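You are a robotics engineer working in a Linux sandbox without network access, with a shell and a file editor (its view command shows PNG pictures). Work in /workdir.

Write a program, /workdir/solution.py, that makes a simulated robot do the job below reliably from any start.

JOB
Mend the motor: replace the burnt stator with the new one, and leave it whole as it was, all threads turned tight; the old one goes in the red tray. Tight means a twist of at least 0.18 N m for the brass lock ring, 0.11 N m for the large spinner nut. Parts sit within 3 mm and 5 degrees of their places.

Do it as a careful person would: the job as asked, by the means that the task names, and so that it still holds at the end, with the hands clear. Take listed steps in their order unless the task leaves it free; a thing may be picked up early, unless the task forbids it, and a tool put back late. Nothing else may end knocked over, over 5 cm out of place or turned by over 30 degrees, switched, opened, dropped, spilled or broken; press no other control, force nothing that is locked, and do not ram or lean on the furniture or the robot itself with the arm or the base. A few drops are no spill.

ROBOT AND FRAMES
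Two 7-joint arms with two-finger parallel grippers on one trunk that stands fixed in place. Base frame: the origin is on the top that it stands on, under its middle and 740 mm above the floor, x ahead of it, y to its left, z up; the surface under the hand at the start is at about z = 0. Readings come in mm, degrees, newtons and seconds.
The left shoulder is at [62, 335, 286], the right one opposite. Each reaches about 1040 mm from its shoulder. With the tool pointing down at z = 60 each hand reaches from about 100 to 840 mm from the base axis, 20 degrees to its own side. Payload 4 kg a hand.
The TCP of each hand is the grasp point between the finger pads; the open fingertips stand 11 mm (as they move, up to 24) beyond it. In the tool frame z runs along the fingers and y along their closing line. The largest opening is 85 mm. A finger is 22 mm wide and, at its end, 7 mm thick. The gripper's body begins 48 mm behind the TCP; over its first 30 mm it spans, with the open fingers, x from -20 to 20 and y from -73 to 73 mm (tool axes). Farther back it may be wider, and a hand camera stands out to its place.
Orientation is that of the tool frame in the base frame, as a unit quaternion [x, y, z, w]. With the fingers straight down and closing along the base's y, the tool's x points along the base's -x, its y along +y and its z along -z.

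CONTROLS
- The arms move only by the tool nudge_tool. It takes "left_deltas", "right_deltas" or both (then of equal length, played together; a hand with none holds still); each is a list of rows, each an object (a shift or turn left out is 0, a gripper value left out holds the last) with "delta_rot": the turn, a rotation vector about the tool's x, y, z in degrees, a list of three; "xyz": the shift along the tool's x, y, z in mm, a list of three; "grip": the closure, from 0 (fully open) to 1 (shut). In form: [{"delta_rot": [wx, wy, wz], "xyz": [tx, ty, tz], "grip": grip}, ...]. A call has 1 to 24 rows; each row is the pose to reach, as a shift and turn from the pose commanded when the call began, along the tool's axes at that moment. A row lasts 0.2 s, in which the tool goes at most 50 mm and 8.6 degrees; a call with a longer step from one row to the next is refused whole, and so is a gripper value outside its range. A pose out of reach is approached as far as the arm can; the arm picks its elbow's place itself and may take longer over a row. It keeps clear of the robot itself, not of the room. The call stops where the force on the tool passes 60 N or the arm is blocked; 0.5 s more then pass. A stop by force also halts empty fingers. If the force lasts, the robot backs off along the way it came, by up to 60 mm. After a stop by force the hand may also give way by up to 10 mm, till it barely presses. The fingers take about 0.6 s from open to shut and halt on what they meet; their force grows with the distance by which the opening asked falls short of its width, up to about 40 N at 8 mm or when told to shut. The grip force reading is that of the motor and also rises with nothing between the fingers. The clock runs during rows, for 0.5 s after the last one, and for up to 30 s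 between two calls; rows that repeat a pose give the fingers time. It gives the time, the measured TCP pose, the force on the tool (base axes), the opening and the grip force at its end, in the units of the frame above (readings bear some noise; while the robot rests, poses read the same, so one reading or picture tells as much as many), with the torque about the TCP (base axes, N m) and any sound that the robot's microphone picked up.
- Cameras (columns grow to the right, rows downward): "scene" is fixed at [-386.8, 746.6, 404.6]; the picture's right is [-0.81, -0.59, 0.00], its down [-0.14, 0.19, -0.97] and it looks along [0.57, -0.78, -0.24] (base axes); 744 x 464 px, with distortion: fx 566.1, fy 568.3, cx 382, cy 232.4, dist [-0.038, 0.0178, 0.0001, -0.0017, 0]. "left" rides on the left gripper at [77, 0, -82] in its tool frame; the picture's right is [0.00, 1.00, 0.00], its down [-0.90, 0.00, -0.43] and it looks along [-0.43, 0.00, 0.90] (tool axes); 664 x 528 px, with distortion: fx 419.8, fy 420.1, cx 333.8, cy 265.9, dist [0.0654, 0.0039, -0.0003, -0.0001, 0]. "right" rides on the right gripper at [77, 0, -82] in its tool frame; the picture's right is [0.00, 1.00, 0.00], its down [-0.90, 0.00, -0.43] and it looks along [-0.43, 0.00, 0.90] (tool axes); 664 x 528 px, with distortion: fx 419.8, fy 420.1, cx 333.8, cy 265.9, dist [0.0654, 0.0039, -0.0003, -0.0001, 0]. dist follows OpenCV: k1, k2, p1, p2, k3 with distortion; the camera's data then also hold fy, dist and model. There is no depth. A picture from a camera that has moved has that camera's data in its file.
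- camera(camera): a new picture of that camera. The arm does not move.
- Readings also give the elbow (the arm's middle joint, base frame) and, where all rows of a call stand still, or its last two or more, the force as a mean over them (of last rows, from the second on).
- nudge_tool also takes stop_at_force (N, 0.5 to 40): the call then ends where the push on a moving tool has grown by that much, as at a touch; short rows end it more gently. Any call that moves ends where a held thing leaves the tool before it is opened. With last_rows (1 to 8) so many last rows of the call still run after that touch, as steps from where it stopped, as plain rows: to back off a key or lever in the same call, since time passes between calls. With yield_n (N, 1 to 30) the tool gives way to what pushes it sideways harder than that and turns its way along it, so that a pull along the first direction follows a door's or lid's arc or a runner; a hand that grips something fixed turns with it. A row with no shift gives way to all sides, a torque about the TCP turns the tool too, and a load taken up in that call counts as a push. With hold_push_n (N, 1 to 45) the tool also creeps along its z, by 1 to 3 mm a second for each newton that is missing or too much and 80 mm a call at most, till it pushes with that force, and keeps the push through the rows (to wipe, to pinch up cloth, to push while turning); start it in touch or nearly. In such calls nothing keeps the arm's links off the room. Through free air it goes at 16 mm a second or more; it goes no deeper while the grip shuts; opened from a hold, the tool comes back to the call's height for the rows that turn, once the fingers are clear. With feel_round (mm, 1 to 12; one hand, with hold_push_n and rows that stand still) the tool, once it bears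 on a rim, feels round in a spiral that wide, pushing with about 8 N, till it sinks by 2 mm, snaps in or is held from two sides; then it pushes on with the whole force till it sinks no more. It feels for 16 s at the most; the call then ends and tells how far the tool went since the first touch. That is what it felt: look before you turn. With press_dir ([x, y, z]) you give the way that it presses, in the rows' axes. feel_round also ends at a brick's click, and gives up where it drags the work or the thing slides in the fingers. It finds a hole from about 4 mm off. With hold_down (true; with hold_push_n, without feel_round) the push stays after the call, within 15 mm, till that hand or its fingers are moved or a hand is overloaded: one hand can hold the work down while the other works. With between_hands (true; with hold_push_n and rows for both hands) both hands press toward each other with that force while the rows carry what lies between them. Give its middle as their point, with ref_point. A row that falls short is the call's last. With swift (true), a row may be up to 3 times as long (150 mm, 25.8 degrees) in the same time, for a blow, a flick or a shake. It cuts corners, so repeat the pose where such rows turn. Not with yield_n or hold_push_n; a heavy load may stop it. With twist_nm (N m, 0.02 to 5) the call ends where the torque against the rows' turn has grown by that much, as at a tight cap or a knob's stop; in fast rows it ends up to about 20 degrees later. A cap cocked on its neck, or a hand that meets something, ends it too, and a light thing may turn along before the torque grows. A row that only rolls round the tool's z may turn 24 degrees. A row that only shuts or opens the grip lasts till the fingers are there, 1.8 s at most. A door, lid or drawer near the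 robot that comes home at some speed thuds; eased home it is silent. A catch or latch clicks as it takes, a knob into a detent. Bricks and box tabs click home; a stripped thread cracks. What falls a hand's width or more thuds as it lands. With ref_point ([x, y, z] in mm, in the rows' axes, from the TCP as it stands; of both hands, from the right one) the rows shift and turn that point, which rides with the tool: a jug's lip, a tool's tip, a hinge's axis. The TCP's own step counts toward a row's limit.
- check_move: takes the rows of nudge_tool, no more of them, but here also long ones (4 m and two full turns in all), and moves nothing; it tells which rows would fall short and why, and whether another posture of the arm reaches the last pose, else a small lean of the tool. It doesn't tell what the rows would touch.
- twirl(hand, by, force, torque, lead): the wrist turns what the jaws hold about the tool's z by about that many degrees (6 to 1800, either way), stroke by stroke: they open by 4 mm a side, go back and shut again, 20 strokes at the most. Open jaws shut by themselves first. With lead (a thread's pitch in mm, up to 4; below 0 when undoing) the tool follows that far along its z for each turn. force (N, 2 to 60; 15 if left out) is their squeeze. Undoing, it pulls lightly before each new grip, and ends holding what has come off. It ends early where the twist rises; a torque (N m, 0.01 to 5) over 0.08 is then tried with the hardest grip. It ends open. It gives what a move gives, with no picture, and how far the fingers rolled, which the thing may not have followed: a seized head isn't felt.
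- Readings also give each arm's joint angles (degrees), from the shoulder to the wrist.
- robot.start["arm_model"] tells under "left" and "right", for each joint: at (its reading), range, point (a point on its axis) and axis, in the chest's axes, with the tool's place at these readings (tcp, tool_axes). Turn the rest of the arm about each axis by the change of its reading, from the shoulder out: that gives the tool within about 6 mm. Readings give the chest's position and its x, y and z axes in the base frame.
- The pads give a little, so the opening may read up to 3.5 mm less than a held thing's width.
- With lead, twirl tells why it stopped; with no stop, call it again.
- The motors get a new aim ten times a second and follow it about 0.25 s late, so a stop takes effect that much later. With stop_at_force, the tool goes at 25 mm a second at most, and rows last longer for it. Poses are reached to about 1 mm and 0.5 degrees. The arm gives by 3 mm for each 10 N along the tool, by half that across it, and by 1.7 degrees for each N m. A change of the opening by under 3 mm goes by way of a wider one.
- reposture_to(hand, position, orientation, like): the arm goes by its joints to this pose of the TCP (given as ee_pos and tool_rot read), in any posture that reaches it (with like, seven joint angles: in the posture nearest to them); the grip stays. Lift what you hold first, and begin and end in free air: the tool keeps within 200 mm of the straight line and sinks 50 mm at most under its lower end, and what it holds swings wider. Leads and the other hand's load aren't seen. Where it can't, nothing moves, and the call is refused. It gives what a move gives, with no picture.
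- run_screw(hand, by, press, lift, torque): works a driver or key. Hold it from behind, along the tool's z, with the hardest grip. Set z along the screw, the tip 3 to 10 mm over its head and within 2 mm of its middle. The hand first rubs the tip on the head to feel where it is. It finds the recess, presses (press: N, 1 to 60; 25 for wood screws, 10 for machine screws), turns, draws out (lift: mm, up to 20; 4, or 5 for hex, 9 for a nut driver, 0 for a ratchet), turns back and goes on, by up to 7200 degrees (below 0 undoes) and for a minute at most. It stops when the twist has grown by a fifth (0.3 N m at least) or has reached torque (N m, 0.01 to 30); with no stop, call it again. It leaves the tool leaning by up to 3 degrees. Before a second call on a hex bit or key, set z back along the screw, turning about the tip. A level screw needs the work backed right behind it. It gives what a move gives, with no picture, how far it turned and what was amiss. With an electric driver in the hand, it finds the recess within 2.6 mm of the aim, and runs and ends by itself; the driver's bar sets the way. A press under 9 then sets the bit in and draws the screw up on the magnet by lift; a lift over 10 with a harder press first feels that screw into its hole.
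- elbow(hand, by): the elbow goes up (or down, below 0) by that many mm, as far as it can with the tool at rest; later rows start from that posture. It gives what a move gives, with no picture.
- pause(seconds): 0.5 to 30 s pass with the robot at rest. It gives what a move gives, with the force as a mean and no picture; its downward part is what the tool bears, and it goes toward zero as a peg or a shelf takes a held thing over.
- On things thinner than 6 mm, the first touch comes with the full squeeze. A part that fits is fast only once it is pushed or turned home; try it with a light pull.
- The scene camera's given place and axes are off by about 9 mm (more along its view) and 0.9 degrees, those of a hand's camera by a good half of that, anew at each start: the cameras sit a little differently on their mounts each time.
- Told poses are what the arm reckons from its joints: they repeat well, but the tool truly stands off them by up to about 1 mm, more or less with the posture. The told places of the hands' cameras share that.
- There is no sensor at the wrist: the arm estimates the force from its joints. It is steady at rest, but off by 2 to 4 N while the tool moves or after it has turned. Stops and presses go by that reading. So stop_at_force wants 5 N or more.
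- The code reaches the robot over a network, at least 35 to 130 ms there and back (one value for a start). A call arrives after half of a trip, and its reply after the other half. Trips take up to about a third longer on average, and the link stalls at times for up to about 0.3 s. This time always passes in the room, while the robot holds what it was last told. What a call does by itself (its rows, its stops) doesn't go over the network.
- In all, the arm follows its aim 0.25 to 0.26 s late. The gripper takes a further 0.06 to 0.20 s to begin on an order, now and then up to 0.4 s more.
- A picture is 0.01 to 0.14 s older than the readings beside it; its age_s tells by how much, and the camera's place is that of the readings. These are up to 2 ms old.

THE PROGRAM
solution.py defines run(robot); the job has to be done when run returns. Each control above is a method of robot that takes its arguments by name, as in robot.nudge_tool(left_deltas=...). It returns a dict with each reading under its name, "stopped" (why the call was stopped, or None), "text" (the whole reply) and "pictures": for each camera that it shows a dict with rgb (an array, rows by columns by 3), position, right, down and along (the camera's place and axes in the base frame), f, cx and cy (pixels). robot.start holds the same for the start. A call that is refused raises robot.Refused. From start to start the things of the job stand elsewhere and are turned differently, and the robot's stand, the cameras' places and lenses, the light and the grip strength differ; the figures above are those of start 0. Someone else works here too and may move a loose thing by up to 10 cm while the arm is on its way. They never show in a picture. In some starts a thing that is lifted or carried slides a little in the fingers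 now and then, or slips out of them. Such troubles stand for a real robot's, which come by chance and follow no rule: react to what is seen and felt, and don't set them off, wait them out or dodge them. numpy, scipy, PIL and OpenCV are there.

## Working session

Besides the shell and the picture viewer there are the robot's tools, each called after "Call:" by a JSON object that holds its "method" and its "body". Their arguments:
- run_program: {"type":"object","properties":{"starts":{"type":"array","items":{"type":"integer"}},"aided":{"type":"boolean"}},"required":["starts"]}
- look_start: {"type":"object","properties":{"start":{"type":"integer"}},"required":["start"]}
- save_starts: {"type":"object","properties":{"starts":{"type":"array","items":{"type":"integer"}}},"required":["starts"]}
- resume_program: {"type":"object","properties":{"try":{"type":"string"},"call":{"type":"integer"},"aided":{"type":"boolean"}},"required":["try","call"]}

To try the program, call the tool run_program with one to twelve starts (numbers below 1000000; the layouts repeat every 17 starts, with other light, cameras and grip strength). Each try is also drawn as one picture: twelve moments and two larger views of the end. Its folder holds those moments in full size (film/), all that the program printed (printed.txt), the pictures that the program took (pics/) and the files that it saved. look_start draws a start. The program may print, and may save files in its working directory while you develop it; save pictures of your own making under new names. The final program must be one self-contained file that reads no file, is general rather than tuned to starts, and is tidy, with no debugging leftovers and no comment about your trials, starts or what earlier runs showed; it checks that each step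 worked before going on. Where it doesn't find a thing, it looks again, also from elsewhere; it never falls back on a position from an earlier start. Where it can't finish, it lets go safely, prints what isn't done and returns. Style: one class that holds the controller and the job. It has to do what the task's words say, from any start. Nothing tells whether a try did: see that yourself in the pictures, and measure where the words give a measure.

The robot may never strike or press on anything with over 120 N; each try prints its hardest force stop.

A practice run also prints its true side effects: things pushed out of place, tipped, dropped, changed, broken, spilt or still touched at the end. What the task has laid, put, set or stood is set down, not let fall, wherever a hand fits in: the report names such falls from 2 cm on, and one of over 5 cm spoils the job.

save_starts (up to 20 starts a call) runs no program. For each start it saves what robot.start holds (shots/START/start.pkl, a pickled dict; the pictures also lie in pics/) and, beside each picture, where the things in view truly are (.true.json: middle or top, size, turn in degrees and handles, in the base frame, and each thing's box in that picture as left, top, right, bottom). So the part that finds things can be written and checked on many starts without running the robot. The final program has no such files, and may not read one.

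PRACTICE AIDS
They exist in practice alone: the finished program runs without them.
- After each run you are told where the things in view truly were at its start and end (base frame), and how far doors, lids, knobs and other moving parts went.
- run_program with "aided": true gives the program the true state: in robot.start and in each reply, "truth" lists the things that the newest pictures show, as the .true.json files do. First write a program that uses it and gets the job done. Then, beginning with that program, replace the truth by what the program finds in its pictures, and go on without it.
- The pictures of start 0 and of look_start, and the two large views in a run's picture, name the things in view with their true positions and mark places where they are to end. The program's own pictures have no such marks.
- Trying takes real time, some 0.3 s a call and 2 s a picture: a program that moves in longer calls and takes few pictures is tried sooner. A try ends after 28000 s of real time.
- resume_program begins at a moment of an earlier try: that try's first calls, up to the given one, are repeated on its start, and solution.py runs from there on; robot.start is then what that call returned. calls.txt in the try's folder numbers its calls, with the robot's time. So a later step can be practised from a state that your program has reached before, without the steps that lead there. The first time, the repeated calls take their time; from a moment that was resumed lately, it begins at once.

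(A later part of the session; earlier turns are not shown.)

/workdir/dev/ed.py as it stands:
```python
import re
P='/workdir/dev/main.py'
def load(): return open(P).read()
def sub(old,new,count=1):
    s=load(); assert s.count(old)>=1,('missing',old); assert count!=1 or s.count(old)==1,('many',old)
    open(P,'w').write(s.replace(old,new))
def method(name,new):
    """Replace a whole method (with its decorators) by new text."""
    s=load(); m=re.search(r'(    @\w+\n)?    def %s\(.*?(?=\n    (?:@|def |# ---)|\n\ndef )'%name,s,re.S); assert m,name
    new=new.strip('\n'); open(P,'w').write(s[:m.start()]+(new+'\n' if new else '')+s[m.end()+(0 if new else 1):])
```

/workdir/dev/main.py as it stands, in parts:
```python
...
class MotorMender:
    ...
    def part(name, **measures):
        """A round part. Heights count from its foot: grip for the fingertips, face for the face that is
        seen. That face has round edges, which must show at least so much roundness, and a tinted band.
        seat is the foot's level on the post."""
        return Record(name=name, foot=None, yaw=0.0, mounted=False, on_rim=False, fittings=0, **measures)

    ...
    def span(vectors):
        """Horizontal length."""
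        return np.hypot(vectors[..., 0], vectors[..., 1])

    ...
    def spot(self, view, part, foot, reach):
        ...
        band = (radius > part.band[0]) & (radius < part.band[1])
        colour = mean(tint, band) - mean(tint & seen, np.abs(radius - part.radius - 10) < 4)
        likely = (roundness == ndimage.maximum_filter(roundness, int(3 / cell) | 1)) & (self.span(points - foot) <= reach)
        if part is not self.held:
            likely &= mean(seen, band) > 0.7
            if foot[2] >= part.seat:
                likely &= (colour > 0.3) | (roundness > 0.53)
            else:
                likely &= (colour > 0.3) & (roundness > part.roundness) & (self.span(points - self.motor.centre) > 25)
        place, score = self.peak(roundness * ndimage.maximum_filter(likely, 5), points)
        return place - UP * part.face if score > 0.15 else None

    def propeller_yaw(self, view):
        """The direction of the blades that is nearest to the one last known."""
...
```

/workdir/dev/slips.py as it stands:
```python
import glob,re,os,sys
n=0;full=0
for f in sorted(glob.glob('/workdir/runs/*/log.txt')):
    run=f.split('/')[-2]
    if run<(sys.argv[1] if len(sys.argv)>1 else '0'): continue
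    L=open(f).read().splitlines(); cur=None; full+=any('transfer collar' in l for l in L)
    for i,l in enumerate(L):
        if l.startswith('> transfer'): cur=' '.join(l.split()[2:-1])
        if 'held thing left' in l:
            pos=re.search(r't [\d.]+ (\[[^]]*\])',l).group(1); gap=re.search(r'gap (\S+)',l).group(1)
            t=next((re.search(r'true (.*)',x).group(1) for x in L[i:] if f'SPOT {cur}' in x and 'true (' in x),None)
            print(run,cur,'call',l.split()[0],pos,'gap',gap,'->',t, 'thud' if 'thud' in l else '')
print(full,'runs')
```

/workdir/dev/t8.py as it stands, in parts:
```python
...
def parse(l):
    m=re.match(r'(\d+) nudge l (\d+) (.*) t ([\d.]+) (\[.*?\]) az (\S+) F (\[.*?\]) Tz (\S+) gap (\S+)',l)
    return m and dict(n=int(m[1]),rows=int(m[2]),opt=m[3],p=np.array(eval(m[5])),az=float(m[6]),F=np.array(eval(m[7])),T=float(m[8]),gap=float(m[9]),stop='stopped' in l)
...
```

```bash
cd /workdir; sed -n 760,1190p dev/main.py
```

```text
                self.feel(self.fingertip(0) + 1, 7)
                self.set_gap(self.opening(part))
        return self.held is not None

    def grasp_poses(self, part, headings, tilts=(0,), offsets=(0,)):
        """The poses that put the pads round a part, which lies so far off their middles.
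        Those are left out in which leaning pads would cover too little of its side."""
        heading, tilt, offset = np.array(list(product(headings, tilts, offsets)), float).T
        uncovered = (PAD_HALF_WIDTH + offset * np.sign(tilt)) * np.abs(np.sin(np.radians(tilt)))
        poses = np.c_[part.foot + np.outer(part.grip + uncovered, UP), heading, tilt]
        poses[:, :3] -= self.frame(poses).apply(np.outer(offset, [1, 0, 0]) + UP * self.fingertip(2 * part.radius))
        return poses[uncovered <= (part.face - part.grip) / 2]

    def carry_poses(self, feet, headings, leans=(0,)):
        """The poses that put the held part, upright or leaning so much, with its foot at one of these places."""
        poses = np.array([(*foot, heading, lean) for foot, heading, lean in product(feet, headings, leans)], float)
        poses[:, 2] += self.held.radius * np.abs(np.sin(np.radians(poses[:, 4])))
        poses[:, 4] += self.grasp[4]
        poses[:, :3] += poses[:, :3] - self.carried(self.held.foot, poses)
        return poses

    def carried(self, point, pose):
        """Where a point of the held part, given as it was when gripped, is with the hand at a pose."""
        return pose[..., :3] + (self.frame(pose) * self.frame(self.grasp).inv()).apply(point - self.grasp[:3])

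    def headings(self, point, step=10):
        return self.bearing(point) + np.arange(-150, 151, step)

    def reach_down(self, part, pose):
        """Lower the open fingers round a part; tell whether they got there untouched."""
        return (self.move(pose + RAISE * (part.face - part.grip + 5), step=15)
                and (self.feel(pose[2], 12) or self.at[2] < pose[2] + 1.5))

    def close_on(self, part):
        """Shut the fingers on a part and note how it sits in them; tell whether it is held.
        One that has fallen and stands on its rim is pinched by its faces."""
        self.set_gap(0)
        part.on_rim = not part.mounted and part is not self.rotor and 2 < self.reading('finger_gap') < part.height + 3
        if not self.grips(part):
            self.set_gap(self.opening(part))
            return False
        self.held, self.grasp = part, self.measured()
        self.seen_in_hand = self.spot(self.look(), part, part.foot, 8)
        return True

    def slid(self):
        """Whether the held part has shifted in the fingers since they shut on it; less strict after each new grip."""
        part = self.held
        first = part.foot if self.seen_in_hand is None else self.seen_in_hand
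        expected = self.carried(first, self.measured())
        seen = self.spot(self.look(), part, expected, 10)
        shift = 10 if seen is None else max(self.span(seen - expected), self.span(first - part.foot) / 2)
        part.fittings += 1
        return shift > 1.3 * part.fittings

    def let_go(self, foot):
        """Open the fingers from a part that rests at a place, and rise to where it can be seen."""
        part, self.held = self.held, None
        part.foot, part.mounted = foot, False
        part.yaw += self.at[3] - self.grasp[3]
        self.set_gap(self.opening(part))
        if part.on_rim:
            self.tip_over(part)
        self.move(self.at + RAISE * LOOK_HEIGHT, step=15)

    def tip_over(self, part):
        """Lay a part that stands on its rim between the open fingers flat, by pushing its top with one of them."""
        start = self.at + RAISE * 1.4 * part.radius
        ways = self.turned([0, 1, 0], self.at[3] + np.array([0, 180]))
        ends = start + np.pad(ways, ((0, 0), (0, 2))) * (self.gap / 2 + 0.7 * part.radius)
        way = np.argmax(self.slack(ends, self.body(), [part.name]))
        self.move([start, ends[way]], step=5)
        part.foot, part.on_rim = part.foot + ways[way] * (part.radius + part.height / 2), False

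    def plan_grip(self, part):
        """A pose and an opening for gripping a loose part; narrower and more askew where it lies in a corner."""
        for gap, step, offsets, margin in ((self.opening(part), 10, (0,), 4), (self.opening(part) - 6, 5, (0, -4, 4, -8, 8), 2)):
            headings, tilts = self.headings(part.foot, step), range(-40, 41, step)
            if part is self.rotor:
                headings, tilts = part.yaw + np.add.outer([-720, -360, 0, 360, 720], ROTOR_GRIPS).ravel(), (0, -10, 10)
            elif part.on_rim:
                headings = headings[np.abs(self.wrapped(headings - part.yaw, 180)) < 20]
            poses, body = self.grasp_poses(part, headings, tilts, offsets), self.hand_points(gap)
            if self.slack(poses, body, [part.name]).max() >= margin:
                break
        cost = 0.4 * np.abs(self.frame(poses).inv().apply(part.foot + UP * part.grip - poses[:, :3])[:, 0])
        if part is self.rotor:
            cost += 0.08 * np.abs(self.wrapped(poses[:, 3] - part.yaw - self.rotor_grip))
        return self.best_pose(poses, body, f'grip the {part.name}', [part.name], cost=cost), gap

    def find_close(self, part):
        """Come over a loose part and look at it, following it if it has been moved; give the pose for gripping it."""
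        for _ in range(6):
            pose, gap = self.plan_grip(part)
            self.set_gap(gap)
            view = self.look_from(pose + RAISE * LOOK_HEIGHT)
            if part.on_rim:
                return pose
            planned, yaw = part.foot, part.yaw
            part.foot = self.spot(view, part, planned, 14)
            if part.foot is None:
                self.search(part, planned)
                continue
            if part is self.rotor:
                part.yaw = self.propeller_yaw(view) or yaw
            if self.span(part.foot - planned) < 3 and abs(part.yaw - yaw) < 10:
                return pose + np.r_[part.foot - planned, part.yaw - yaw, 0]
        raise RuntimeError(f'the {part.name} was not found from close by')

    def pick_loose(self, part):
        """Pick a part up from where it lies; tell whether it is held."""
        pose = self.find_close(part)
        held = self.reach_down(part, pose) and self.close_on(part)
        self.move(pose + RAISE * (CARRY_HEIGHT if held else LOOK_HEIGHT), step=8)
        return self.holding()

    def set_down(self, pose):
        """Lower the held part from over a pose until it rests, and let go; tell whether it is seen standing there."""
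        part = self.held
        foot = self.grounded(self.carried(part.foot, pose))
        self.feel(pose[2] - 1.5, 7)
        if not self.holding():
            return False
        self.let_go(foot)
        part.foot = self.spot(self.look(), part, part.foot, 14)
        return part.foot is not None

    def setting_pose(self, feet, cost, enough, swing, leans=(0,)):
        """The best pose for standing the held part on one of these places."""
        poses = self.carry_poses(feet, self.at[3] + np.arange(-swing, swing + 1, 30), leans)
        return self.best_pose(poses, self.body(self.opening(self.held)), f'set the {self.held.name} down',
                              enough=enough, cost=np.repeat(cost, len(poses) // len(feet)))

    def put_aside(self):
        """Stand the held part on a free piece of the bench near the motor, behind neither mast nor leaflet."""
        room = ndimage.distance_transform_edt(self.bare & (self.relief()[0] == 0))[::8, ::8] * MAP_CELL
        feet = self.cells[::8, ::8]
        away = self.span(feet - self.motor.centre)
        deep, wide, _ = np.moveaxis(self.local(self.leaflet, feet), -1, 0)
        behind = (feet[..., 0] < 20) | ((deep > 0) & (np.abs(wide) < LEAFLET_HALF_WIDTH + deep / 3))
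        in_reach = np.abs(self.span(feet - self.shoulders[self.hand]) - 480) < 215
        free = (room > self.held.radius + 12) & (away < 400) & in_reach & ~behind
        if not free.any():
            raise RuntimeError(f'there is no free place for the {self.held.name}')
        feet = feet[free]
        cost = 0.08 * away[free] - 0.15 * np.minimum(room[free], 60) - 0.12 * np.minimum(self.span(feet - [40, 0, 0]), 150)
        if self.held is self.rotor and not self.fresh.mounted:
            cost -= 0.15 * np.minimum(self.span(feet - self.fresh.foot), 130)
        if abs(self.grasp[4]) > 5:
            upright = self.carry_poses(feet, self.headings(self.at, 30), [-self.grasp[4]])
            cost -= np.minimum(self.slack(upright, self.hand_points(self.opening(self.held))).reshape(len(feet), -1).max(1), 20)
        pose = self.setting_pose(feet, cost, 28, 120)
        return self.travel(pose + RAISE * CARRY_HEIGHT) and self.set_down(pose)

    def put_in_tray(self):
        """Stand the held part in the red tray, following the tray if it has been moved."""
        for _ in range(3):
            feet = self.tray.centre + self.turned(self.patch(UP * TRAY_FLOOR, 18, 6).reshape(-1, 3), self.tray.yaw)
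            pose = self.setting_pose(feet, 0.1 * self.span(feet - self.tray.centre), 14, 180, (0, -6, -12, -18))
            if not self.travel(pose + RAISE * (TRAY_RIM + 12)):
                return False
            if self.tray_stands(self.look()):
                return self.set_down(pose)
            self.search_tray()
            if not self.holding():
                return False
        raise RuntimeError('the red tray was not seen from close by')

    # ---------------------------------------------------------------- work at the post

    def spin_plan(self, yaw, grips):
        """How to hold the rotor (heading less blade direction, one of grips) and how far to spin it on
        the post from a direction of the blades, so that they are free to rise."""
        spins = np.arange(-90, 91, 3)
        middle = len(spins) // 2
        seated = Record(**{**vars(self.rotor), 'foot': self.motor.centre + UP * self.rotor.seat})
        blades = np.array(list(product(np.linspace(-BLADE_LENGTH, BLADE_LENGTH, 41), (-8, 8), [BLADE_LEVEL - 5])))
        plans = []
        for grip in grips:
            heading = self.bearing(seated.foot) + self.wrapped(yaw + grip - self.bearing(seated.foot))
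            poses = self.grasp_poses(seated, heading + spins)
            load = self.frame(poses[middle]).inv().apply(self.turned(blades, yaw) + seated.foot - poses[middle, :3])
            spinning = np.minimum(self.slack(poses, self.hand_points(self.opening(self.rotor)), ['post']),
                                  2 * self.slack(poses, load, ['post', 'bracket']))
            rising = self.slack(poses, load, ['post'])
            for k, spin in enumerate(spins):
                room = min(rising[k], spinning[min(k, middle):max(k, middle) + 1].min(), 10)
                if room:
                    cost = 0.1 * abs(spin) + 0.05 * abs(self.wrapped(grip, 180)) + 0.01 * abs(heading - self.bearing(seated.foot))
                    plans.append((cost - room, grip, heading, spin))
        if not plans:
            raise RuntimeError('there is no room for the propeller over the motor')
        return min(plans)[1:]

    def stroke_range(self):
        """The two ends of the widest turn that the hand can make round the lock ring."""
        seated = Record(**{**vars(self.ring), 'foot': self.motor.centre + UP * self.ring.seat})
        poses = self.grasp_poses(seated, self.headings(seated.foot, 5))
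        slack = self.slack(poses, self.hand_points(self.opening(self.ring)), ['post'])
        strokes = [(min(slack[a:b + 1].min(), 10) + 0.4 * (b - a) - 0.02 * abs(a + b - len(poses)), a, b)
                   for a in range(len(poses)) for b in range(a + 4, min(a + 25, len(poses))) if slack[a:b + 1].all()]
        if not strokes:
            raise RuntimeError('there is no room to turn the lock ring')
        _, a, b = max(strokes)
        return poses[a], poses[b]

    def reach_to_post(self, part, pose):
        """Put the open fingers round a part on the post."""
        self.set_gap(self.opening(part))
        self.travel(pose + RAISE * (LOOK_HEIGHT if part is self.rotor else 45))
        if not self.reach_down(part, pose):
            raise RuntimeError(f'the fingers could not get round the {part.name}')

    def draw_off(self, force):
        """Lift the held part clear of the post; tell whether it came."""
        return self.holding() and self.feel(self.grasp[2] + POST_TOP + 6 - self.held.foot[2], force)

    def unscrew_ring(self):
        low, high = self.stroke_range()
        stroke = high[3] - low[3]
        self.reach_to_post(self.ring, low + RAISE * (self.ring.foot[2] - self.ring.seat))
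        free = self.ring.seat + THREAD_TURNS * THREAD_PITCH
        for _ in range(int(720 * THREAD_TURNS / stroke)):
            self.set_gap(0)
            if not self.grips(self.ring):
                break
            level = self.ring.foot[2] + THREAD_PITCH * stroke / 360
            self.ring.foot[2] = min(level, free)
            risen = RAISE * (self.ring.foot[2] - self.ring.seat)
            self.move(high + risen, swing=15)
            if level > free + 0.1 and self.close_on(self.ring):
                if self.draw_off(10) or not self.holding():
                    return
                self.held = None
            self.set_gap(self.opening(self.ring))
            self.move(low + risen, swing=20)
            self.trim()
        raise RuntimeError('the lock ring did not come off')

    def pick_mounted(self, part):
        """Take the topmost part off the post; tell whether it is held."""
        if part is self.ring:
            self.unscrew_ring()
            return self.holding()
        spin = 0
        if part is self.rotor:
            self.rotor_grip, heading, spin = self.spin_plan(part.yaw, ROTOR_GRIPS)
            pose = self.grasp_poses(part, [heading])[0]
        else:
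            pose = self.best_pose(self.grasp_poses(part, self.headings(part.foot, 5)),
                                  self.hand_points(self.opening(part)), f'grip the {part.name}', ['post'])
        self.reach_to_post(part, pose)
        if not self.close_on(part):
            self.search(part, part.foot, off_post=True)
            return False
        if spin and self.feel(pose[2] + 6, 25):
            self.move([pose + RAISE * 2, pose + RAISE * 2 + ROLL * spin], step=4, swing=4)
        if not self.draw_off(25) and self.holding():
            self.feel(pose[2], 8)
            self.let_go(part.foot)
            raise RuntimeError(f'the {part.name} is stuck on the post')
        return self.holding()

    def thread_on(self, pose, short):
        """Lower the held part over the post until so far short of a pose, trying round the aim where it bears on the post."""
        above = pose + RAISE * (POST_TOP + 4 - self.held.seat)
        for shift in [np.zeros(3), *self.turned([1.5, 0, 0], pose[3] + np.array([0, 180, 90, 270]))]:
            aim = above + np.r_[shift, 0, 0]
            self.move(aim)
            self.feel(pose[2] + short, 10)
            if not self.holding():
                return False
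            if self.reading('ee_pos')[2] < pose[2] + 4.5 or 'snap' in self.heard:
                return True
            self.move(aim, step=5)
        return False

    def snap_home(self, pose):
        """Spin the held rotor, which hangs just over its seat, to a pose and push it until it snaps in."""
        self.move(pose + RAISE * 2, swing=4)
        for depth in (5, 8, 11):
            self.move(pose - RAISE * depth, step=1.5)
            if 'snap' in self.heard:
                self.move(pose - RAISE)
                return
        self.let_go(self.motor.centre + UP * self.rotor.seat)
        raise RuntimeError('the rotor did not snap in')

    def twist_held(self, part, turn):
        """Tighten a gripped part by a few degrees and open; the wrist's torque then drops by the twist that it held."""
        self.move(self.at - turn * ROLL, swing=2)
        loaded = self.reading('torque')[2]
        self.set_gap(self.opening(part))
        return loaded - self.reading('torque')[2]

    def tighten_ring(self):
        """Screw the ring, which rests on the start of its thread, down until it has twice held the twist asked for."""
        low, high = self.stroke_range()
        thread, rolled, twists = 360 * THREAD_TURNS, 0.0, [0.0, 0.0]

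        def risen(angle):
            return RAISE * THREAD_PITCH * max(thread - angle, 0) / 360

        self.reach_to_post(self.ring, high + risen(0))
        while rolled < 2 * thread and len(twists) < 14 and twists[-2] < 1.25 * RING_TIGHT:
            self.set_gap(0)
            if not self.grips(self.ring):
                break
            heading = self.at[3]
            ahead = rolled + heading - low[3]
            ran_free = self.move([self.at - RAISE, low + risen(ahead) - RAISE], twist_nm=0.25,
                                 swing=15 if ahead < thread - 60 else 6)
            if self.at[3] > low[3] + 5 and not ran_free and rolled + heading - self.at[3] > thread - 150:
                twists = sorted([*twists, self.twist_held(self.ring, 8)])
            rolled += max(heading - self.at[3], 10)
            self.set_gap(self.opening(self.ring))
            back = high if self.at[3] < low[3] + 20 else np.r_[high[:3], self.at[3], 0]
            self.move(back + risen(rolled), swing=20)
            self.trim()
        self.move(self.at + RAISE * LOOK_HEIGHT, step=15)
        if twists[-2] < RING_TIGHT:
            raise RuntimeError('the lock ring did not get tight')
        print(f'The lock ring held {twists[-2]:.2f} N m.')

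    def tighten_nut(self):
        """Turn the spinner nut tight against the bell, which holds still once it has snapped in."""
        nut = self.part('spinner nut', radius=11, height=23, grip=3, face=23)
        nut.foot = self.rotor.foot + UP * (self.rotor.height - nut.height)
        poses = self.grasp_poses(nut, self.rotor.yaw + NUT_FLATS + np.arange(-720, 721, 45))
        pose = self.best_pose(poses, self.hand_points(self.opening(nut)), 'grip the spinner nut', ['post'], enough=28)
        self.reach_to_post(nut, pose)
        twist = 1.4 * NUT_TIGHT
        for _ in range(12):
            self.reply = self.robot.twirl(hand=self.hand, by=30, force=30, torque=twist, lead=THREAD_PITCH)
            tight = 'torque asked' in (self.reply['stopped'] or '')
            self.sync()
            if tight:
                self.move(self.at + RAISE * LOOK_HEIGHT, step=15)
                print(f'The spinner nut held {twist:.2f} N m.')
                return
            self.move(pose)
        raise RuntimeError('the spinner nut did not get tight')

    def put_on_post(self):
        """Seat the held part on the post; tell whether it is seen to sit there.
        A part that is held awkwardly is put aside instead, to be gripped anew."""
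        part, spin = self.held, 0
        seat = self.motor.centre + UP * (part.seat + (THREAD_TURNS * THREAD_PITCH if part is self.ring else 0))
        headings = self.headings(seat, 5)
        if part is self.rotor:
            _, heading, spin = self.spin_plan(self.first_yaw, [self.grasp[3] - part.yaw])
            headings = [heading + spin]
        poses, body = self.carry_poses([seat], headings), self.body(self.opening(part))
        if abs(self.grasp[4]) > (25 if self.slack(poses, body, ['post']).any() else 3):
            self.put_aside()
            return False
        pose = self.best_pose(poses, body, f'fit the {part.name}', ['post'])
        if not self.travel(pose + RAISE * (POST_TOP + 8 - seat[2])):
            return False
        self.heard = ''
        if self.slid() or not self.thread_on(pose, 2 if part is self.rotor else -2):
            if self.holding():
                self.put_aside()
            return False
        if part is self.rotor:
            self.snap_home(self.carry_poses([seat], [pose[3] - spin])[0])
        self.let_go(seat)
        self.note_mounted(part)
        if self.spot(self.look(), part, seat, 3) is None:
            self.search(part, seat)
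        return part.mounted

    # ---------------------------------------------------------------- the job

    def transfer(self, part, put):
        """Pick a part up and put it somewhere, beginning again if it slips on the way."""
        for _ in range(8):
            if part.foot is None:
                self.search(part, self.at[:3])
                if part is self.burnt and self.over(self.tray, part.foot, TRAY_HALF):
                    return
            pick = self.pick_mounted if part.mounted else self.pick_loose
            if not pick(part):
                continue
            if part.on_rim:
                self.put_aside()
            elif put():
                return
        raise RuntimeError(f'the {part.name} could not be brought to its place')

    def withdraw(self):
        """Set down whatever is held, and take the hand up and away from the work."""
        with suppress(RuntimeError, self.robot.Refused):
            if self.holding():
                self.put_aside()
        if self.holding():
            self.feel(self.fingertip(0), 7)
        if self.gap == 0:
            self.set_gap(min(float(self.reading('finger_gap')) + 14, FULL_GAP))
        self.move(self.at + RAISE * max(0, 260 - self.at[2]))

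    def run(self):
        steps = [('find the things', self.survey),
                 ('take the rotor off', self.transfer, self.rotor, self.put_aside),
                 ('take the lock ring off', self.transfer, self.ring, self.put_aside),
                 ('take the collar off', self.transfer, self.collar, self.put_aside),
                 ('put the burnt stator in the tray', self.transfer, self.burnt, self.put_in_tray),
                 ('fit the new stator', self.transfer, self.fresh, self.put_on_post),
                 ('fit the collar', self.transfer, self.collar, self.put_on_post),
                 ('fit the lock ring', self.transfer, self.ring, self.put_on_post),
                 ('tighten the lock ring', self.tighten_ring),
                 ('fit the rotor', self.transfer, self.rotor, self.put_on_post),
                 ('tighten the spinner nut', self.tighten_nut)]
        try:
            while steps:
                _, action, *arguments = steps[0]
                action(*arguments)
                steps.pop(0)
            print('The motor is mended.')
        except (RuntimeError, self.robot.Refused) as trouble:
            print(f'Stopped: {trouble}. Not done: {", ".join(step[0] for step in steps)}.')
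        self.withdraw()


def run(robot):
    MotorMender(robot).run()
```

```bash
cd /workdir/dev; export OMP_NUM_THREADS=1; cp main.py main_v3.py; python - <<'E'
import sys
sys.path.insert(0,'/workdir/dev')
from ed import *
sub("""                likely &= (colour > 0.3) & (roundness > part.roundness) & (self.span(points - self.motor.centre) > 25)
""","""                likely &= (colour > 0.3) & (roundness > part.roundness)
                others = [other.foot for other in self.parts if other is not part and other.foot is not None]
                for taken in [self.motor.centre, *others]:
                    likely &= self.span(points - taken) > 24
""")
E
cat wrap.py; cat main.py wrap.py > ../solution.py; python -c "import ast;ast.parse(open('/workdir/solution.py').read())"; awk 'length>125{print FILENAME": "FNR": "length}' main.py
```

```text
# ======== practice wrapper ========
import pickle, time, traceback
np.set_printoptions(precision=1, suppress=True, linewidth=250)
class Proxy:
    def __init__(s, r):
        s.r = r; s.start = dict(r.start); s.start.setdefault('arm_model', {'left': {'point': [[60., 330., 0]]}, 'right': {'point': [[60., -330., 0]]}}); s.Refused = r.Refused; s.n = 0; s.f = open('log.txt', 'w'); s.truth = {}; s.hand = 'left'; s.pics = 0
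    def say(s, *a): print(*a, file=s.f, flush=True)
    def __getattr__(s, name):
        def call(**kw):
            s.n += 1
            o = getattr(s.r, name)(**kw)
            if name == 'camera':
                s.pics += 1
                t = o.get('truth') or []
                s.truth = {e['name']: e for e in (t['things'] if isinstance(t, dict) else t)}
                s.say(s.n, 'camera pic', s.pics - 1)
                return o
            if name == 'check_move': s.say(s.n, name, o['text'][:200]); return o
            h = s.hand = kw.get('hand') or ('right' if 'right_deltas' in kw else 'left' if 'left_deltas' in kw else s.hand)
            extra = [ln[:170] for ln in o['text'].split('\n') if ln and not ln.startswith(('left_', 'right_', 'chest', 'clock', 'truth', 'left joints', 'right joints'))]
            ax = Rotation.from_quat(o[h + '_tool_rot']).as_matrix()
            s.say(s.n, name[:5], h[0], len(kw.get(h + '_deltas', [])), {k: v for k, v in kw.items() if 'deltas' not in k and k not in ('position', 'orientation', 'like', 'hand')} or '', 't', o['clock'], o[h + '_ee_pos'], 'az %.1f' % np.degrees(np.arctan2(ax[0, 1], -ax[1, 1])), 'F', o[h + '_contact_force'], 'Tz', o[h + '_torque'][2], 'gap', o[h + '_finger_gap'], 'gf', o[h + '_grip_force'], 'q', np.round(o[h + '_joint angles']).astype(int).tolist(), *extra)
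            return o
        return call
TRUE = {'rotor': 'rotor bell', 'lock ring': 'brass lock ring', 'collar': 'white spacer collar'}
class Dev(MotorMender):
    def look(s):
        v = super().look(); v.index = s.robot.pics - 1; v.truth = s.robot.truth
        s.views.append(dict(vars(v), picture={k: x for k, x in v.picture.items() if k != 'rgb'}))
        return v
    def spot(s, view, part, foot, reach, *a, **k):
        r = super().spot(view, part, foot, reach, *a, **k)
        t = next((e for n, e in view.truth.items() if part.name in n and 'centre' in e), None)
        s.robot.say('   SPOT', part.name, 'pic', view.index, 'exp', np.array(foot), 'reach', round(reach), 'd', None if r is None else (r - foot)[:2], 'true', t and (t['centre'], t['foot_top_z'][0], 'tilt', t['tilt'], 'yaw', t['yaw']))
        s.spots.append((view.index, part.name, np.array(foot), reach, r, t, s.held is part))
        return r
def _trace(name):
    def f(s, *a, **k):
        s.robot.say('>', name, *[getattr(x, 'name', getattr(x, '__name__', '')) for x in a])
        r = getattr(MotorMender, name)(s, *a, **k)
        if r is not None and not isinstance(r, Record): s.robot.say('<', name, r)
        return r
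    setattr(Dev, name, f)
for _n in 'transfer pick_loose pick_mounted put_aside put_in_tray put_on_post search slid thread_on ring_twist tighten_ring spin_plan stroke_range calibrate propeller_yaw best_pose withdraw tray_stands search_tray snap_home twist_held tighten_nut tip_over find_askew'.split():
    if hasattr(MotorMender, _n): _trace(_n)
def run(robot):
    d = Dev(Proxy(robot)); d.views = []; d.spots = []; t = time.process_time()
    try: d.run()
    except Exception: print(traceback.format_exc()[-900:])
    print('calls', d.robot.n, 'pics', d.robot.pics, 'cpu %.0f' % (time.process_time() - t))
    pickle.dump(dict(views=d.views, spots=d.spots, state={k: getattr(d, k, None) for k in ('mount_error', 'white', 'motor', 'leaflet', 'tray', 'first_yaw')}), open('log.pkl', 'wb'))
main.py: 692: 132
main.py: 839: 129
main.py: 913: 128
main.py: 951: 130
main.py: 1027: 126
```

Call:
{"method": "run_program", "body": {"starts": [62,63,66,67,68,69,70,71,72,73,74,75], "aided": true}}

```text
start 62: the program ran to its end; ended at 540 s after 304 calls; force stops 0; side effects: none; picture: runs/034_start62/film.png
truly, at the start (base frame, mm): new stator middle [37.0, -120.0, 9.0], turned 7.0 degrees; long propeller middle [110.0, 50.0, 86.0], turned -75.0 degrees; blue washer middle [110.0, 50.0, 93.0], turned -90.0 degrees; rotor bell middle [110.0, 50.0, 71.0], turned -90.0 degrees; large spinner nut middle [110.0, 50.0, 108.0], turned -90.0 degrees; scrap top [471.0, 409.0, 4.0], turned 153.0 degrees; leaflet middle [349.0, 66.0, 133.0], turned -73.0 degrees; purple stock bin middle [450.0, 630.0, 35.0], turned -86.0 degrees; red tray middle [471.0, 409.0, 14.0], turned 153.0 degrees
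truly, at the end (base frame, mm): new stator middle [110.0, 50.0, 48.0], turned -5.0 degrees; white spacer collar middle [109.0, 50.0, 60.0], turned -131.0 degrees; long propeller middle [110.0, 50.0, 86.0], turned -75.0 degrees; blue washer middle [110.0, 50.0, 93.0], turned -90.0 degrees; brass lock ring middle [110.0, 50.0, 67.0], turned 159.0 degrees; rotor bell middle [110.0, 50.0, 71.0], turned -90.0 degrees; large spinner nut middle [110.0, 50.0, 108.0], turned -90.0 degrees; burnt stator middle [468.0, 410.0, 13.0], turned -61.0 degrees; scrap top [471.0, 409.0, 4.0], turned 153.0 degrees; leaflet middle [349.0, 66.0, 133.0], turned -73.0 degrees
The lock ring held 0.26 N m.
The spinner nut held 0.15 N m.
The motor is mended.
calls 304 pics 35 cpu 28

start 63: the program ran to its end; ended at 450 s after 247 calls; force stops 0; side effects: none; picture: runs/034_start63/film.png
truly, at the start (base frame, mm): new stator middle [34.0, -103.0, 9.0], turned 74.0 degrees; long propeller middle [160.0, 0.0, 86.0], turned -75.0 degrees; blue washer middle [160.0, 0.0, 93.0], turned -90.0 degrees; rotor bell middle [160.0, 0.0, 71.0], turned -90.0 degrees; large spinner nut middle [160.0, 0.0, 108.0], turned -90.0 degrees; scrap top [425.0, 373.0, 4.0], turned -171.0 degrees; leaflet middle [449.0, 23.0, 133.0], turned -83.0 degrees; red tray middle [425.0, 373.0, 14.0], turned -171.0 degrees
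truly, at the end (base frame, mm): new stator middle [161.0, 0.0, 48.0], turned 93.0 degrees; white spacer collar middle [160.0, 0.0, 60.0], turned 38.0 degrees; long propeller middle [160.0, 0.0, 86.0], turned -77.0 degrees; blue washer middle [160.0, 0.0, 93.0], turned -92.0 degrees; brass lock ring middle [160.0, 0.0, 67.0], turned -68.0 degrees; rotor bell middle [160.0, 0.0, 71.0], turned -92.0 degrees; large spinner nut middle [160.0, 0.0, 108.0], turned -91.0 degrees; burnt stator middle [425.0, 374.0, 13.0], turned -167.0 degrees; scrap top [425.0, 373.0, 4.0], turned -171.0 degrees; leaflet middle [449.0, 23.0, 133.0], turned -83.0 degrees
The lock ring held 0.33 N m.
The spinner nut held 0.15 N m.
The motor is mended.
calls 247 pics 35 cpu 29

start 66: the program ran to its end; ended at 447 s after 238 calls; force stops 0; side effects: none; picture: runs/034_start66/film.png
truly, at the start (base frame, mm): new stator middle [41.0, -183.0, 9.0], turned 43.0 degrees; long propeller middle [160.0, -100.0, 86.0], turned -75.0 degrees; blue washer middle [160.0, -100.0, 93.0], turned -90.0 degrees; rotor bell middle [160.0, -100.0, 71.0], turned -90.0 degrees; large spinner nut middle [160.0, -100.0, 108.0], turned -90.0 degrees; scrap top [362.0, 287.0, 4.0], turned 138.0 degrees; leaflet middle [410.0, -64.0, 133.0], turned -83.0 degrees; red tray middle [362.0, 287.0, 14.0], turned 138.0 degrees
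truly, at the end (base frame, mm): new stator middle [160.0, -100.0, 48.0], turned 108.0 degrees; white spacer collar middle [160.0, -100.0, 60.0], turned -37.0 degrees; long propeller middle [160.0, -100.0, 86.0], turned -76.0 degrees; blue washer middle [160.0, -100.0, 93.0], turned -91.0 degrees; brass lock ring middle [160.0, -100.0, 67.0], turned -40.0 degrees; rotor bell middle [160.0, -100.0, 71.0], turned -91.0 degrees; large spinner nut middle [160.0, -100.0, 108.0], turned -91.0 degrees; burnt stator middle [361.0, 288.0, 13.0], turned -120.0 degrees; leaflet middle [410.0, -64.0, 133.0], turned -83.0 degrees
The lock ring held 0.27 N m.
The spinner nut held 0.15 N m.
The motor is mended.
calls 238 pics 32 cpu 26

start 67: the program ran to its end; ended at 545 s after 307 calls; force stops 0; side effects: none; picture: runs/034_start67/film.png
truly, at the start (base frame, mm): new stator middle [84.0, -185.0, 9.0], turned -66.0 degrees; long propeller middle [110.0, 50.0, 86.0], turned -75.0 degrees; blue washer middle [110.0, 50.0, 93.0], turned -90.0 degrees; rotor bell middle [110.0, 50.0, 71.0], turned -90.0 degrees; large spinner nut middle [110.0, 50.0, 108.0], turned -90.0 degrees; scrap top [330.0, 383.0, 4.0], turned -175.0 degrees; leaflet middle [291.0, 64.0, 133.0], turned -85.0 degrees; purple stock bin middle [450.0, 630.0, 35.0], turned -86.0 degrees; red tray middle [330.0, 383.0, 14.0], turned -175.0 degrees
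truly, at the end (base frame, mm): new stator middle [110.0, 50.0, 48.0], turned -64.0 degrees; white spacer collar middle [110.0, 50.0, 60.0], turned -62.0 degrees; long propeller middle [110.0, 50.0, 86.0], turned -77.0 degrees; blue washer middle [110.0, 50.0, 93.0], turned -92.0 degrees; brass lock ring middle [110.0, 50.0, 67.0], turned 107.0 degrees; rotor bell middle [110.0, 50.0, 71.0], turned -92.0 degrees; large spinner nut middle [110.0, 50.0, 108.0], turned -92.0 degrees; burnt stator middle [332.0, 383.0, 13.0], turned 90.0 degrees; leaflet middle [291.0, 64.0, 133.0], turned -85.0 degrees
The lock ring held 0.47 N m.
The spinner nut held 0.15 N m.
The motor is mended.
calls 307 pics 32 cpu 27

start 68: the program ran to its end; ended at 453 s after 246 calls; force stops 0; side effects: none; picture: runs/034_start68/film.png
truly, at the start (base frame, mm): new stator middle [19.0, -188.0, 9.0], turned 93.0 degrees; long propeller middle [160.0, -100.0, 86.0], turned -75.0 degrees; blue washer middle [160.0, -100.0, 93.0], turned -90.0 degrees; rotor bell middle [160.0, -100.0, 71.0], turned -90.0 degrees; large spinner nut middle [160.0, -100.0, 108.0], turned -90.0 degrees; leaflet middle [382.0, -109.0, 133.0], turned -82.0 degrees; red tray middle [395.0, 269.0, 14.0], turned 138.0 degrees
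truly, at the end (base frame, mm): new stator middle [160.0, -100.0, 48.0], turned 150.0 degrees; white spacer collar middle [160.0, -99.0, 60.0], turned 139.0 degrees; long propeller middle [160.0, -100.0, 86.0], turned -77.0 degrees; blue washer middle [160.0, -100.0, 93.0], turned -92.0 degrees; brass lock ring middle [160.0, -100.0, 67.0], turned 26.0 degrees; rotor bell middle [160.0, -100.0, 71.0], turned -92.0 degrees; large spinner nut middle [160.0, -100.0, 108.0], turned -92.0 degrees; burnt stator middle [392.0, 272.0, 13.0], turned -121.0 degrees; leaflet middle [382.0, -109.0, 133.0], turned -82.0 degrees
The lock ring held 0.32 N m.
The spinner nut held 0.15 N m.
The motor is mended.
calls 246 pics 32 cpu 26

start 69: the program ran to its end; ended at 433 s after 239 calls; force stops 0; side effects: none; picture: runs/034_start69/film.png
truly, at the start (base frame, mm): new stator middle [-1.0, -220.0, 9.0], turned 156.0 degrees; long propeller middle [160.0, -100.0, 86.0], turned -75.0 degrees; blue washer middle [160.0, -100.0, 93.0], turned -90.0 degrees; rotor bell middle [160.0, -100.0, 71.0], turned -90.0 degrees; large spinner nut middle [160.0, -100.0, 108.0], turned -90.0 degrees; orange wire reel middle [530.0, -660.0, 25.0], turned -90.0 degrees; leaflet middle [327.0, -166.0, 133.0], turned -90.0 degrees; red tray middle [388.0, 253.0, 14.0], turned 149.0 degrees
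truly, at the end (base frame, mm): new stator middle [160.0, -100.0, 48.0], turned -84.0 degrees; white spacer collar middle [160.0, -101.0, 60.0], turned -48.0 degrees; long propeller middle [160.0, -100.0, 86.0], turned -76.0 degrees; blue washer middle [160.0, -100.0, 93.0], turned -91.0 degrees; brass lock ring middle [160.0, -100.0, 67.0], turned -19.0 degrees; rotor bell middle [160.0, -100.0, 71.0], turned -91.0 degrees; large spinner nut middle [160.0, -100.0, 108.0], turned -90.0 degrees; burnt stator middle [388.0, 253.0, 13.0], turned -120.0 degrees; leaflet middle [327.0, -166.0, 133.0], turned -90.0 degrees
The lock ring held 0.25 N m.
The spinner nut held 0.15 N m.
The motor is mended.
calls 239 pics 32 cpu 27

start 70: the program ran to its end; ended at 456 s after 254 calls; force stops 0; side effects: none; picture: runs/034_start70/film.png
truly, at the start (base frame, mm): new stator middle [233.0, -245.0, 9.0], turned 145.0 degrees; long propeller middle [160.0, -100.0, 86.0], turned -75.0 degrees; rotor bell middle [160.0, -100.0, 71.0], turned -90.0 degrees; large spinner nut middle [160.0, -100.0, 108.0], turned -90.0 degrees; burnt stator middle [160.0, -100.0, 48.0], turned -90.0 degrees; scrap top [417.0, 235.0, 4.0], turned 175.0 degrees; leaflet middle [431.0, -95.0, 133.0], turned -95.0 degrees; orange wire reel middle [530.0, -660.0, 25.0], turned -90.0 degrees; red tray middle [417.0, 235.0, 14.0], turned 175.0 degrees
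truly, at the end (base frame, mm): new stator middle [160.0, -100.0, 48.0], turned 143.0 degrees; white spacer collar middle [159.0, -100.0, 60.0], turned 136.0 degrees; long propeller middle [160.0, -100.0, 86.0], turned -76.0 degrees; blue washer middle [160.0, -100.0, 93.0], turned -91.0 degrees; brass lock ring middle [160.0, -100.0, 67.0], turned -17.0 degrees; rotor bell middle [160.0, -100.0, 71.0], turned -91.0 degrees; large spinner nut middle [160.0, -100.0, 108.0], turned -90.0 degrees; burnt stator middle [417.0, 235.0, 13.0], turned 60.0 degrees; scrap top [417.0, 235.0, 4.0], turned 175.0 degrees; leaflet middle [431.0, -95.0, 133.0], turned -95.0 degrees
The lock ring held 0.48 N m.
The spinner nut held 0.15 N m.
The motor is mended.
calls 254 pics 32 cpu 27

start 71: the program ran to its end; ended at 432 s after 246 calls; force stops 0; side effects: none; picture: runs/034_start71/film.png
truly, at the start (base frame, mm): new stator middle [148.0, -181.0, 9.0], turned 175.0 degrees; long propeller middle [160.0, 0.0, 86.0], turned -75.0 degrees; rotor bell middle [160.0, 0.0, 71.0], turned -90.0 degrees; large spinner nut middle [160.0, 0.0, 108.0], turned -90.0 degrees; leaflet middle [422.0, -13.0, 133.0], turned -83.0 degrees; red tray middle [353.0, 284.0, 14.0], turned 175.0 degrees; purple stock bin middle [500.0, 580.0, 35.0], turned -86.0 degrees
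truly, at the end (base frame, mm): new stator middle [160.0, 0.0, 48.0], turned -178.0 degrees; white spacer collar middle [160.0, 0.0, 60.0], turned -106.0 degrees; long propeller middle [160.0, 0.0, 86.0], turned -77.0 degrees; blue washer middle [160.0, 0.0, 93.0], turned -92.0 degrees; brass lock ring middle [160.0, 0.0, 67.0], turned -65.0 degrees; rotor bell middle [160.0, 0.0, 71.0], turned -92.0 degrees; large spinner nut middle [160.0, 0.0, 108.0], turned -91.0 degrees; burnt stator middle [354.0, 282.0, 13.0], turned 60.0 degrees; leaflet middle [422.0, -13.0, 133.0], turned -83.0 degrees; red tray middle [353.0, 284.0, 14.0], turned 175.0 degrees
The lock ring held 0.23 N m.
The spinner nut held 0.15 N m.
The motor is mended.
calls 246 pics 32 cpu 28

start 72: the program ran to its end; ended at 469 s after 251 calls; force stops 0; side effects: none; picture: runs/034_start72/film.png
truly, at the start (base frame, mm): new stator middle [36.0, -190.0, 9.0], turned -73.0 degrees; long propeller middle [160.0, 0.0, 86.0], turned -75.0 degrees; blue washer middle [160.0, 0.0, 93.0], turned -90.0 degrees; rotor bell middle [160.0, 0.0, 71.0], turned -90.0 degrees; large spinner nut middle [160.0, 0.0, 108.0], turned -90.0 degrees; burnt stator middle [160.0, 0.0, 48.0], turned -90.0 degrees; scrap top [405.0, 252.0, 4.0], turned 139.0 degrees; leaflet middle [443.0, -114.0, 133.0], turned -84.0 degrees; red tray middle [405.0, 252.0, 14.0], turned 139.0 degrees
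truly, at the end (base frame, mm): new stator middle [160.0, 0.0, 48.0], turned -123.0 degrees; white spacer collar middle [160.0, 0.0, 60.0], turned -116.0 degrees; long propeller middle [160.0, 0.0, 86.0], turned -76.0 degrees; blue washer middle [160.0, 0.0, 93.0], turned -91.0 degrees; brass lock ring middle [160.0, 0.0, 67.0], turned -75.0 degrees; rotor bell middle [160.0, 0.0, 71.0], turned -91.0 degrees; large spinner nut middle [160.0, 0.0, 108.0], turned -91.0 degrees; burnt stator middle [405.0, 253.0, 13.0], turned 31.0 degrees; scrap top [405.0, 252.0, 4.0], turned 139.0 degrees; leaflet middle [443.0, -114.0, 133.0], turned -84.0 degrees; red tray middle [405.0, 252.0, 14.0], turned 139.0 degrees
The lock ring held 0.40 N m.
The spinner nut held 0.15 N m.
The motor is mended.
calls 251 pics 35 cpu 29

start 73: the program ran to its end; ended at 627 s after 347 calls; force stops 0; side effects: none; picture: runs/034_start73/film.png
truly, at the start (base frame, mm): new stator middle [214.0, -268.0, 9.0], turned 24.0 degrees; long propeller middle [160.0, -100.0, 86.0], turned -75.0 degrees; blue washer middle [160.0, -100.0, 93.0], turned -90.0 degrees; rotor bell middle [160.0, -100.0, 71.0], turned -90.0 degrees; large spinner nut middle [160.0, -100.0, 108.0], turned -90.0 degrees; scrap top [417.0, 265.0, 4.0], turned 134.0 degrees; leaflet middle [408.0, -210.0, 133.0], turned -98.0 degrees; red tray middle [417.0, 265.0, 14.0], turned 134.0 degrees
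truly, at the end (base frame, mm): new stator middle [160.0, -100.0, 48.0], turned 47.0 degrees; white spacer collar middle [160.0, -100.0, 60.0], turned 137.0 degrees; long propeller middle [160.0, -100.0, 86.0], turned -76.0 degrees; blue washer middle [160.0, -100.0, 93.0], turned -91.0 degrees; brass lock ring middle [160.0, -100.0, 67.0], turned -15.0 degrees; rotor bell middle [160.0, -100.0, 71.0], turned -91.0 degrees; large spinner nut middle [160.0, -100.0, 108.0], turned -91.0 degrees; burnt stator middle [416.0, 265.0, 13.0], turned -120.0 degrees; leaflet middle [408.0, -210.0, 133.0], turned -98.0 degrees
The lock ring held 0.27 N m.
The spinner nut held 0.15 N m.
The motor is mended.
calls 347 pics 63 cpu 53

start 74: the program ran to its end; ended at 471 s after 282 calls; force stops 0; side effects: none; picture: runs/034_start74/film.png
truly, at the start (base frame, mm): new stator middle [85.0, -239.0, 9.0], turned -104.0 degrees; long propeller middle [110.0, -50.0, 86.0], turned -75.0 degrees; blue washer middle [110.0, -50.0, 93.0], turned -90.0 degrees; rotor bell middle [110.0, -50.0, 71.0], turned -90.0 degrees; large spinner nut middle [110.0, -50.0, 108.0], turned -90.0 degrees; leaflet middle [403.0, -47.0, 133.0], turned -73.0 degrees; red tray middle [331.0, 305.0, 14.0], turned 139.0 degrees
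truly, at the end (base frame, mm): new stator middle [110.0, -50.0, 48.0], turned 131.0 degrees; white spacer collar middle [110.0, -50.0, 60.0], turned -114.0 degrees; long propeller middle [110.0, -50.0, 86.0], turned -76.0 degrees; blue washer middle [110.0, -50.0, 93.0], turned -91.0 degrees; brass lock ring middle [110.0, -50.0, 67.0], turned -49.0 degrees; rotor bell middle [110.0, -50.0, 71.0], turned -91.0 degrees; large spinner nut middle [110.0, -50.0, 108.0], turned -91.0 degrees; leaflet middle [403.0, -47.0, 133.0], turned -73.0 degrees
The lock ring held 0.33 N m.
The spinner nut held 0.15 N m.
The motor is mended.
calls 282 pics 32 cpu 27

start 75: the program ran to its end; ended at 470 s after 243 calls; force stops 0; side effects: none; picture: runs/034_start75/film.png
truly, at the start (base frame, mm): new stator middle [21.0, -212.0, 9.0], turned 48.0 degrees; long propeller middle [160.0, 0.0, 86.0], turned -75.0 degrees; blue washer middle [160.0, 0.0, 93.0], turned -90.0 degrees; rotor bell middle [160.0, 0.0, 71.0], turned -90.0 degrees; large spinner nut middle [160.0, 0.0, 108.0], turned -90.0 degrees; scrap top [438.0, 409.0, 4.0], turned -162.0 degrees; leaflet middle [370.0, 14.0, 133.0], turned -96.0 degrees; red tray middle [438.0, 409.0, 14.0], turned -162.0 degrees; purple stock bin middle [500.0, 580.0, 35.0], turned -86.0 degrees
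truly, at the end (base frame, mm): new stator middle [160.0, 0.0, 48.0], turned -171.0 degrees; white spacer collar middle [160.0, -1.0, 60.0], turned -44.0 degrees; long propeller middle [160.0, 0.0, 86.0], turned -76.0 degrees; blue washer middle [160.0, 0.0, 93.0], turned -91.0 degrees; brass lock ring middle [160.0, 0.0, 67.0], turned -101.0 degrees; rotor bell middle [160.0, 0.0, 71.0], turned -91.0 degrees; large spinner nut middle [160.0, 0.0, 108.0], turned -91.0 degrees; burnt stator middle [437.0, 409.0, 13.0], turned -90.0 degrees; leaflet middle [370.0, 14.0, 133.0], turned -96.0 degrees
The lock ring held 0.29 N m.
The spinner nut held 0.15 N m.
The motor is mended.
calls 243 pics 32 cpu 27
```

```bash
cd /workdir/dev; export OMP_NUM_THREADS=1; python slips.py 034; grep -il "hardest" ../runs/034_*/log.txt; python odd.py 034 2>&1 | cut -c1-220 | head -60
```

```text
034_start62 collar call 164 [101.6, -151.0, 47.2] gap 0.0 -> ([102.0, -150.0, 3.0], 0.0, 'tilt', 0, 'yaw', -103.0) 
034_start63 burnt stator call 107 [344.1, 341.4, 70.4] gap 0.0 -> ([314.0, 293.0, 9.0], 0.0, 'tilt', 0, 'yaw', -107.0) 
034_start72 lock ring call 153 [165.8, -117.9, 54.3] gap 0.0 -> ([167.0, -118.0, 5.0], 0.0, 'tilt', 0, 'yaw', -54.0) 
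034_start73 new stator call 126 [165.0, -117.8, 102.3] gap 0.0 -> ([168.0, -187.0, 20.0], -8.0, 'tilt', 90, 'yaw', -26.0) 
034_start73 new stator call 223 [150.9, -202.9, 46.5] gap 0.0 -> ([150.0, -202.0, 9.0], 0.0, 'tilt', 0, 'yaw', 43.0) 
12 runs
034_start62 elbow 2 twists 0.26 0.52
      [collar] < pick_loose False
      [collar] > search collar
      [collar] call 164  stopped in row 1 (left hand): the held thing left the tool; the commanded pose is now the measured one
034_start63 elbow 1 twists 0.33 0.45
      [burnt stator] call 107  stopped in row 11 (left hand): the held thing left the tool; the commanded pose is now the measured one
      [burnt stator] < put_in_tray False
      [burnt stator] > search burnt stator
034_start66 elbow 1 twists 0.22 0.47 0.27
034_start67 elbow 2 twists 0.19 0.51 0.47
034_start68 elbow 2 twists 0.16 0.48 0.20 0.32
034_start69 elbow 0 twists 0.53 0.22 0.25
034_start70 elbow 0 twists 0.16 0.20 0.50 0.21 0.21 0.48
034_start71 elbow 0 twists 0.21 0.23 0.37
034_start72 elbow 1 twists 0.21 0.40 0.49
      [lock ring] < pick_loose False
      [lock ring] > search lock ring
      [lock ring] call 153  stopped in row 2 (left hand): the held thing left the tool; the commanded pose is now the measured one
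034_start73 elbow 4 twists 0.27 0.51
      [new stator] call 126  stopped in row 13 (left hand): the held thing left the tool; the commanded pose is now the measured one
      [new stator] < put_on_post False
      [new stator] > search new stator
      new stator pic 18 exp [160.3 -100.2 39.] d None true ([168.0, -187.0, 20.0], -8.0, 'tilt', 90, 
      new stator pic 19 exp [160.3 -100.2 39.] d None true ([168.0, -187.0, 20.0], -8.0, 'tilt', 90, 
      new stator pic 20 exp [160.3 -100.2 39.] d None true ([168.0, -187.0, 20.0], -8.0, 'tilt', 90, 
      new stator pic 21 exp [160.3 -100.2 39.] d None true ([168.0, -187.0, 20.0], -8.0, 'tilt', 90, 
      new stator pic 22 exp [160.3 -100.2 39.] d None true ([168.0, -187.0, 20.0], -8.0, 'tilt', 90, 
      new stator pic 23 exp [160.3 -100.2 39.] d None true ([168.0, -187.0, 20.0], -8.0, 'tilt', 90, 
      new stator pic 24 exp [160.3 -100.2 39.] d None true ([168.0, -187.0, 20.0], -8.0, 'tilt', 90, 
      new stator pic 25 exp [160.3 -100.2 39.] d None true ([168.0, -187.0, 20.0], -8.0, 'tilt', 90, 
      new stator pic 26 exp [160.3 -100.2 39.] d None true ([168.0, -187.0, 20.0], -8.0, 'tilt', 90, 
      new stator pic 27 exp [160.3 -100.2 39.] d None true ([168.0, -187.0, 20.0], -8.0, 'tilt', 90, 
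      new stator pic 30 exp [138.2 -201.3 0.] d None true ([132.0, -229.0, 20.0], -8.0, 'tilt', 90, 
034_start74 elbow 2 twists 0.06 0.13 0.33 0.43
034_start75 elbow 2 twists 0.29 0.12 0.40
```

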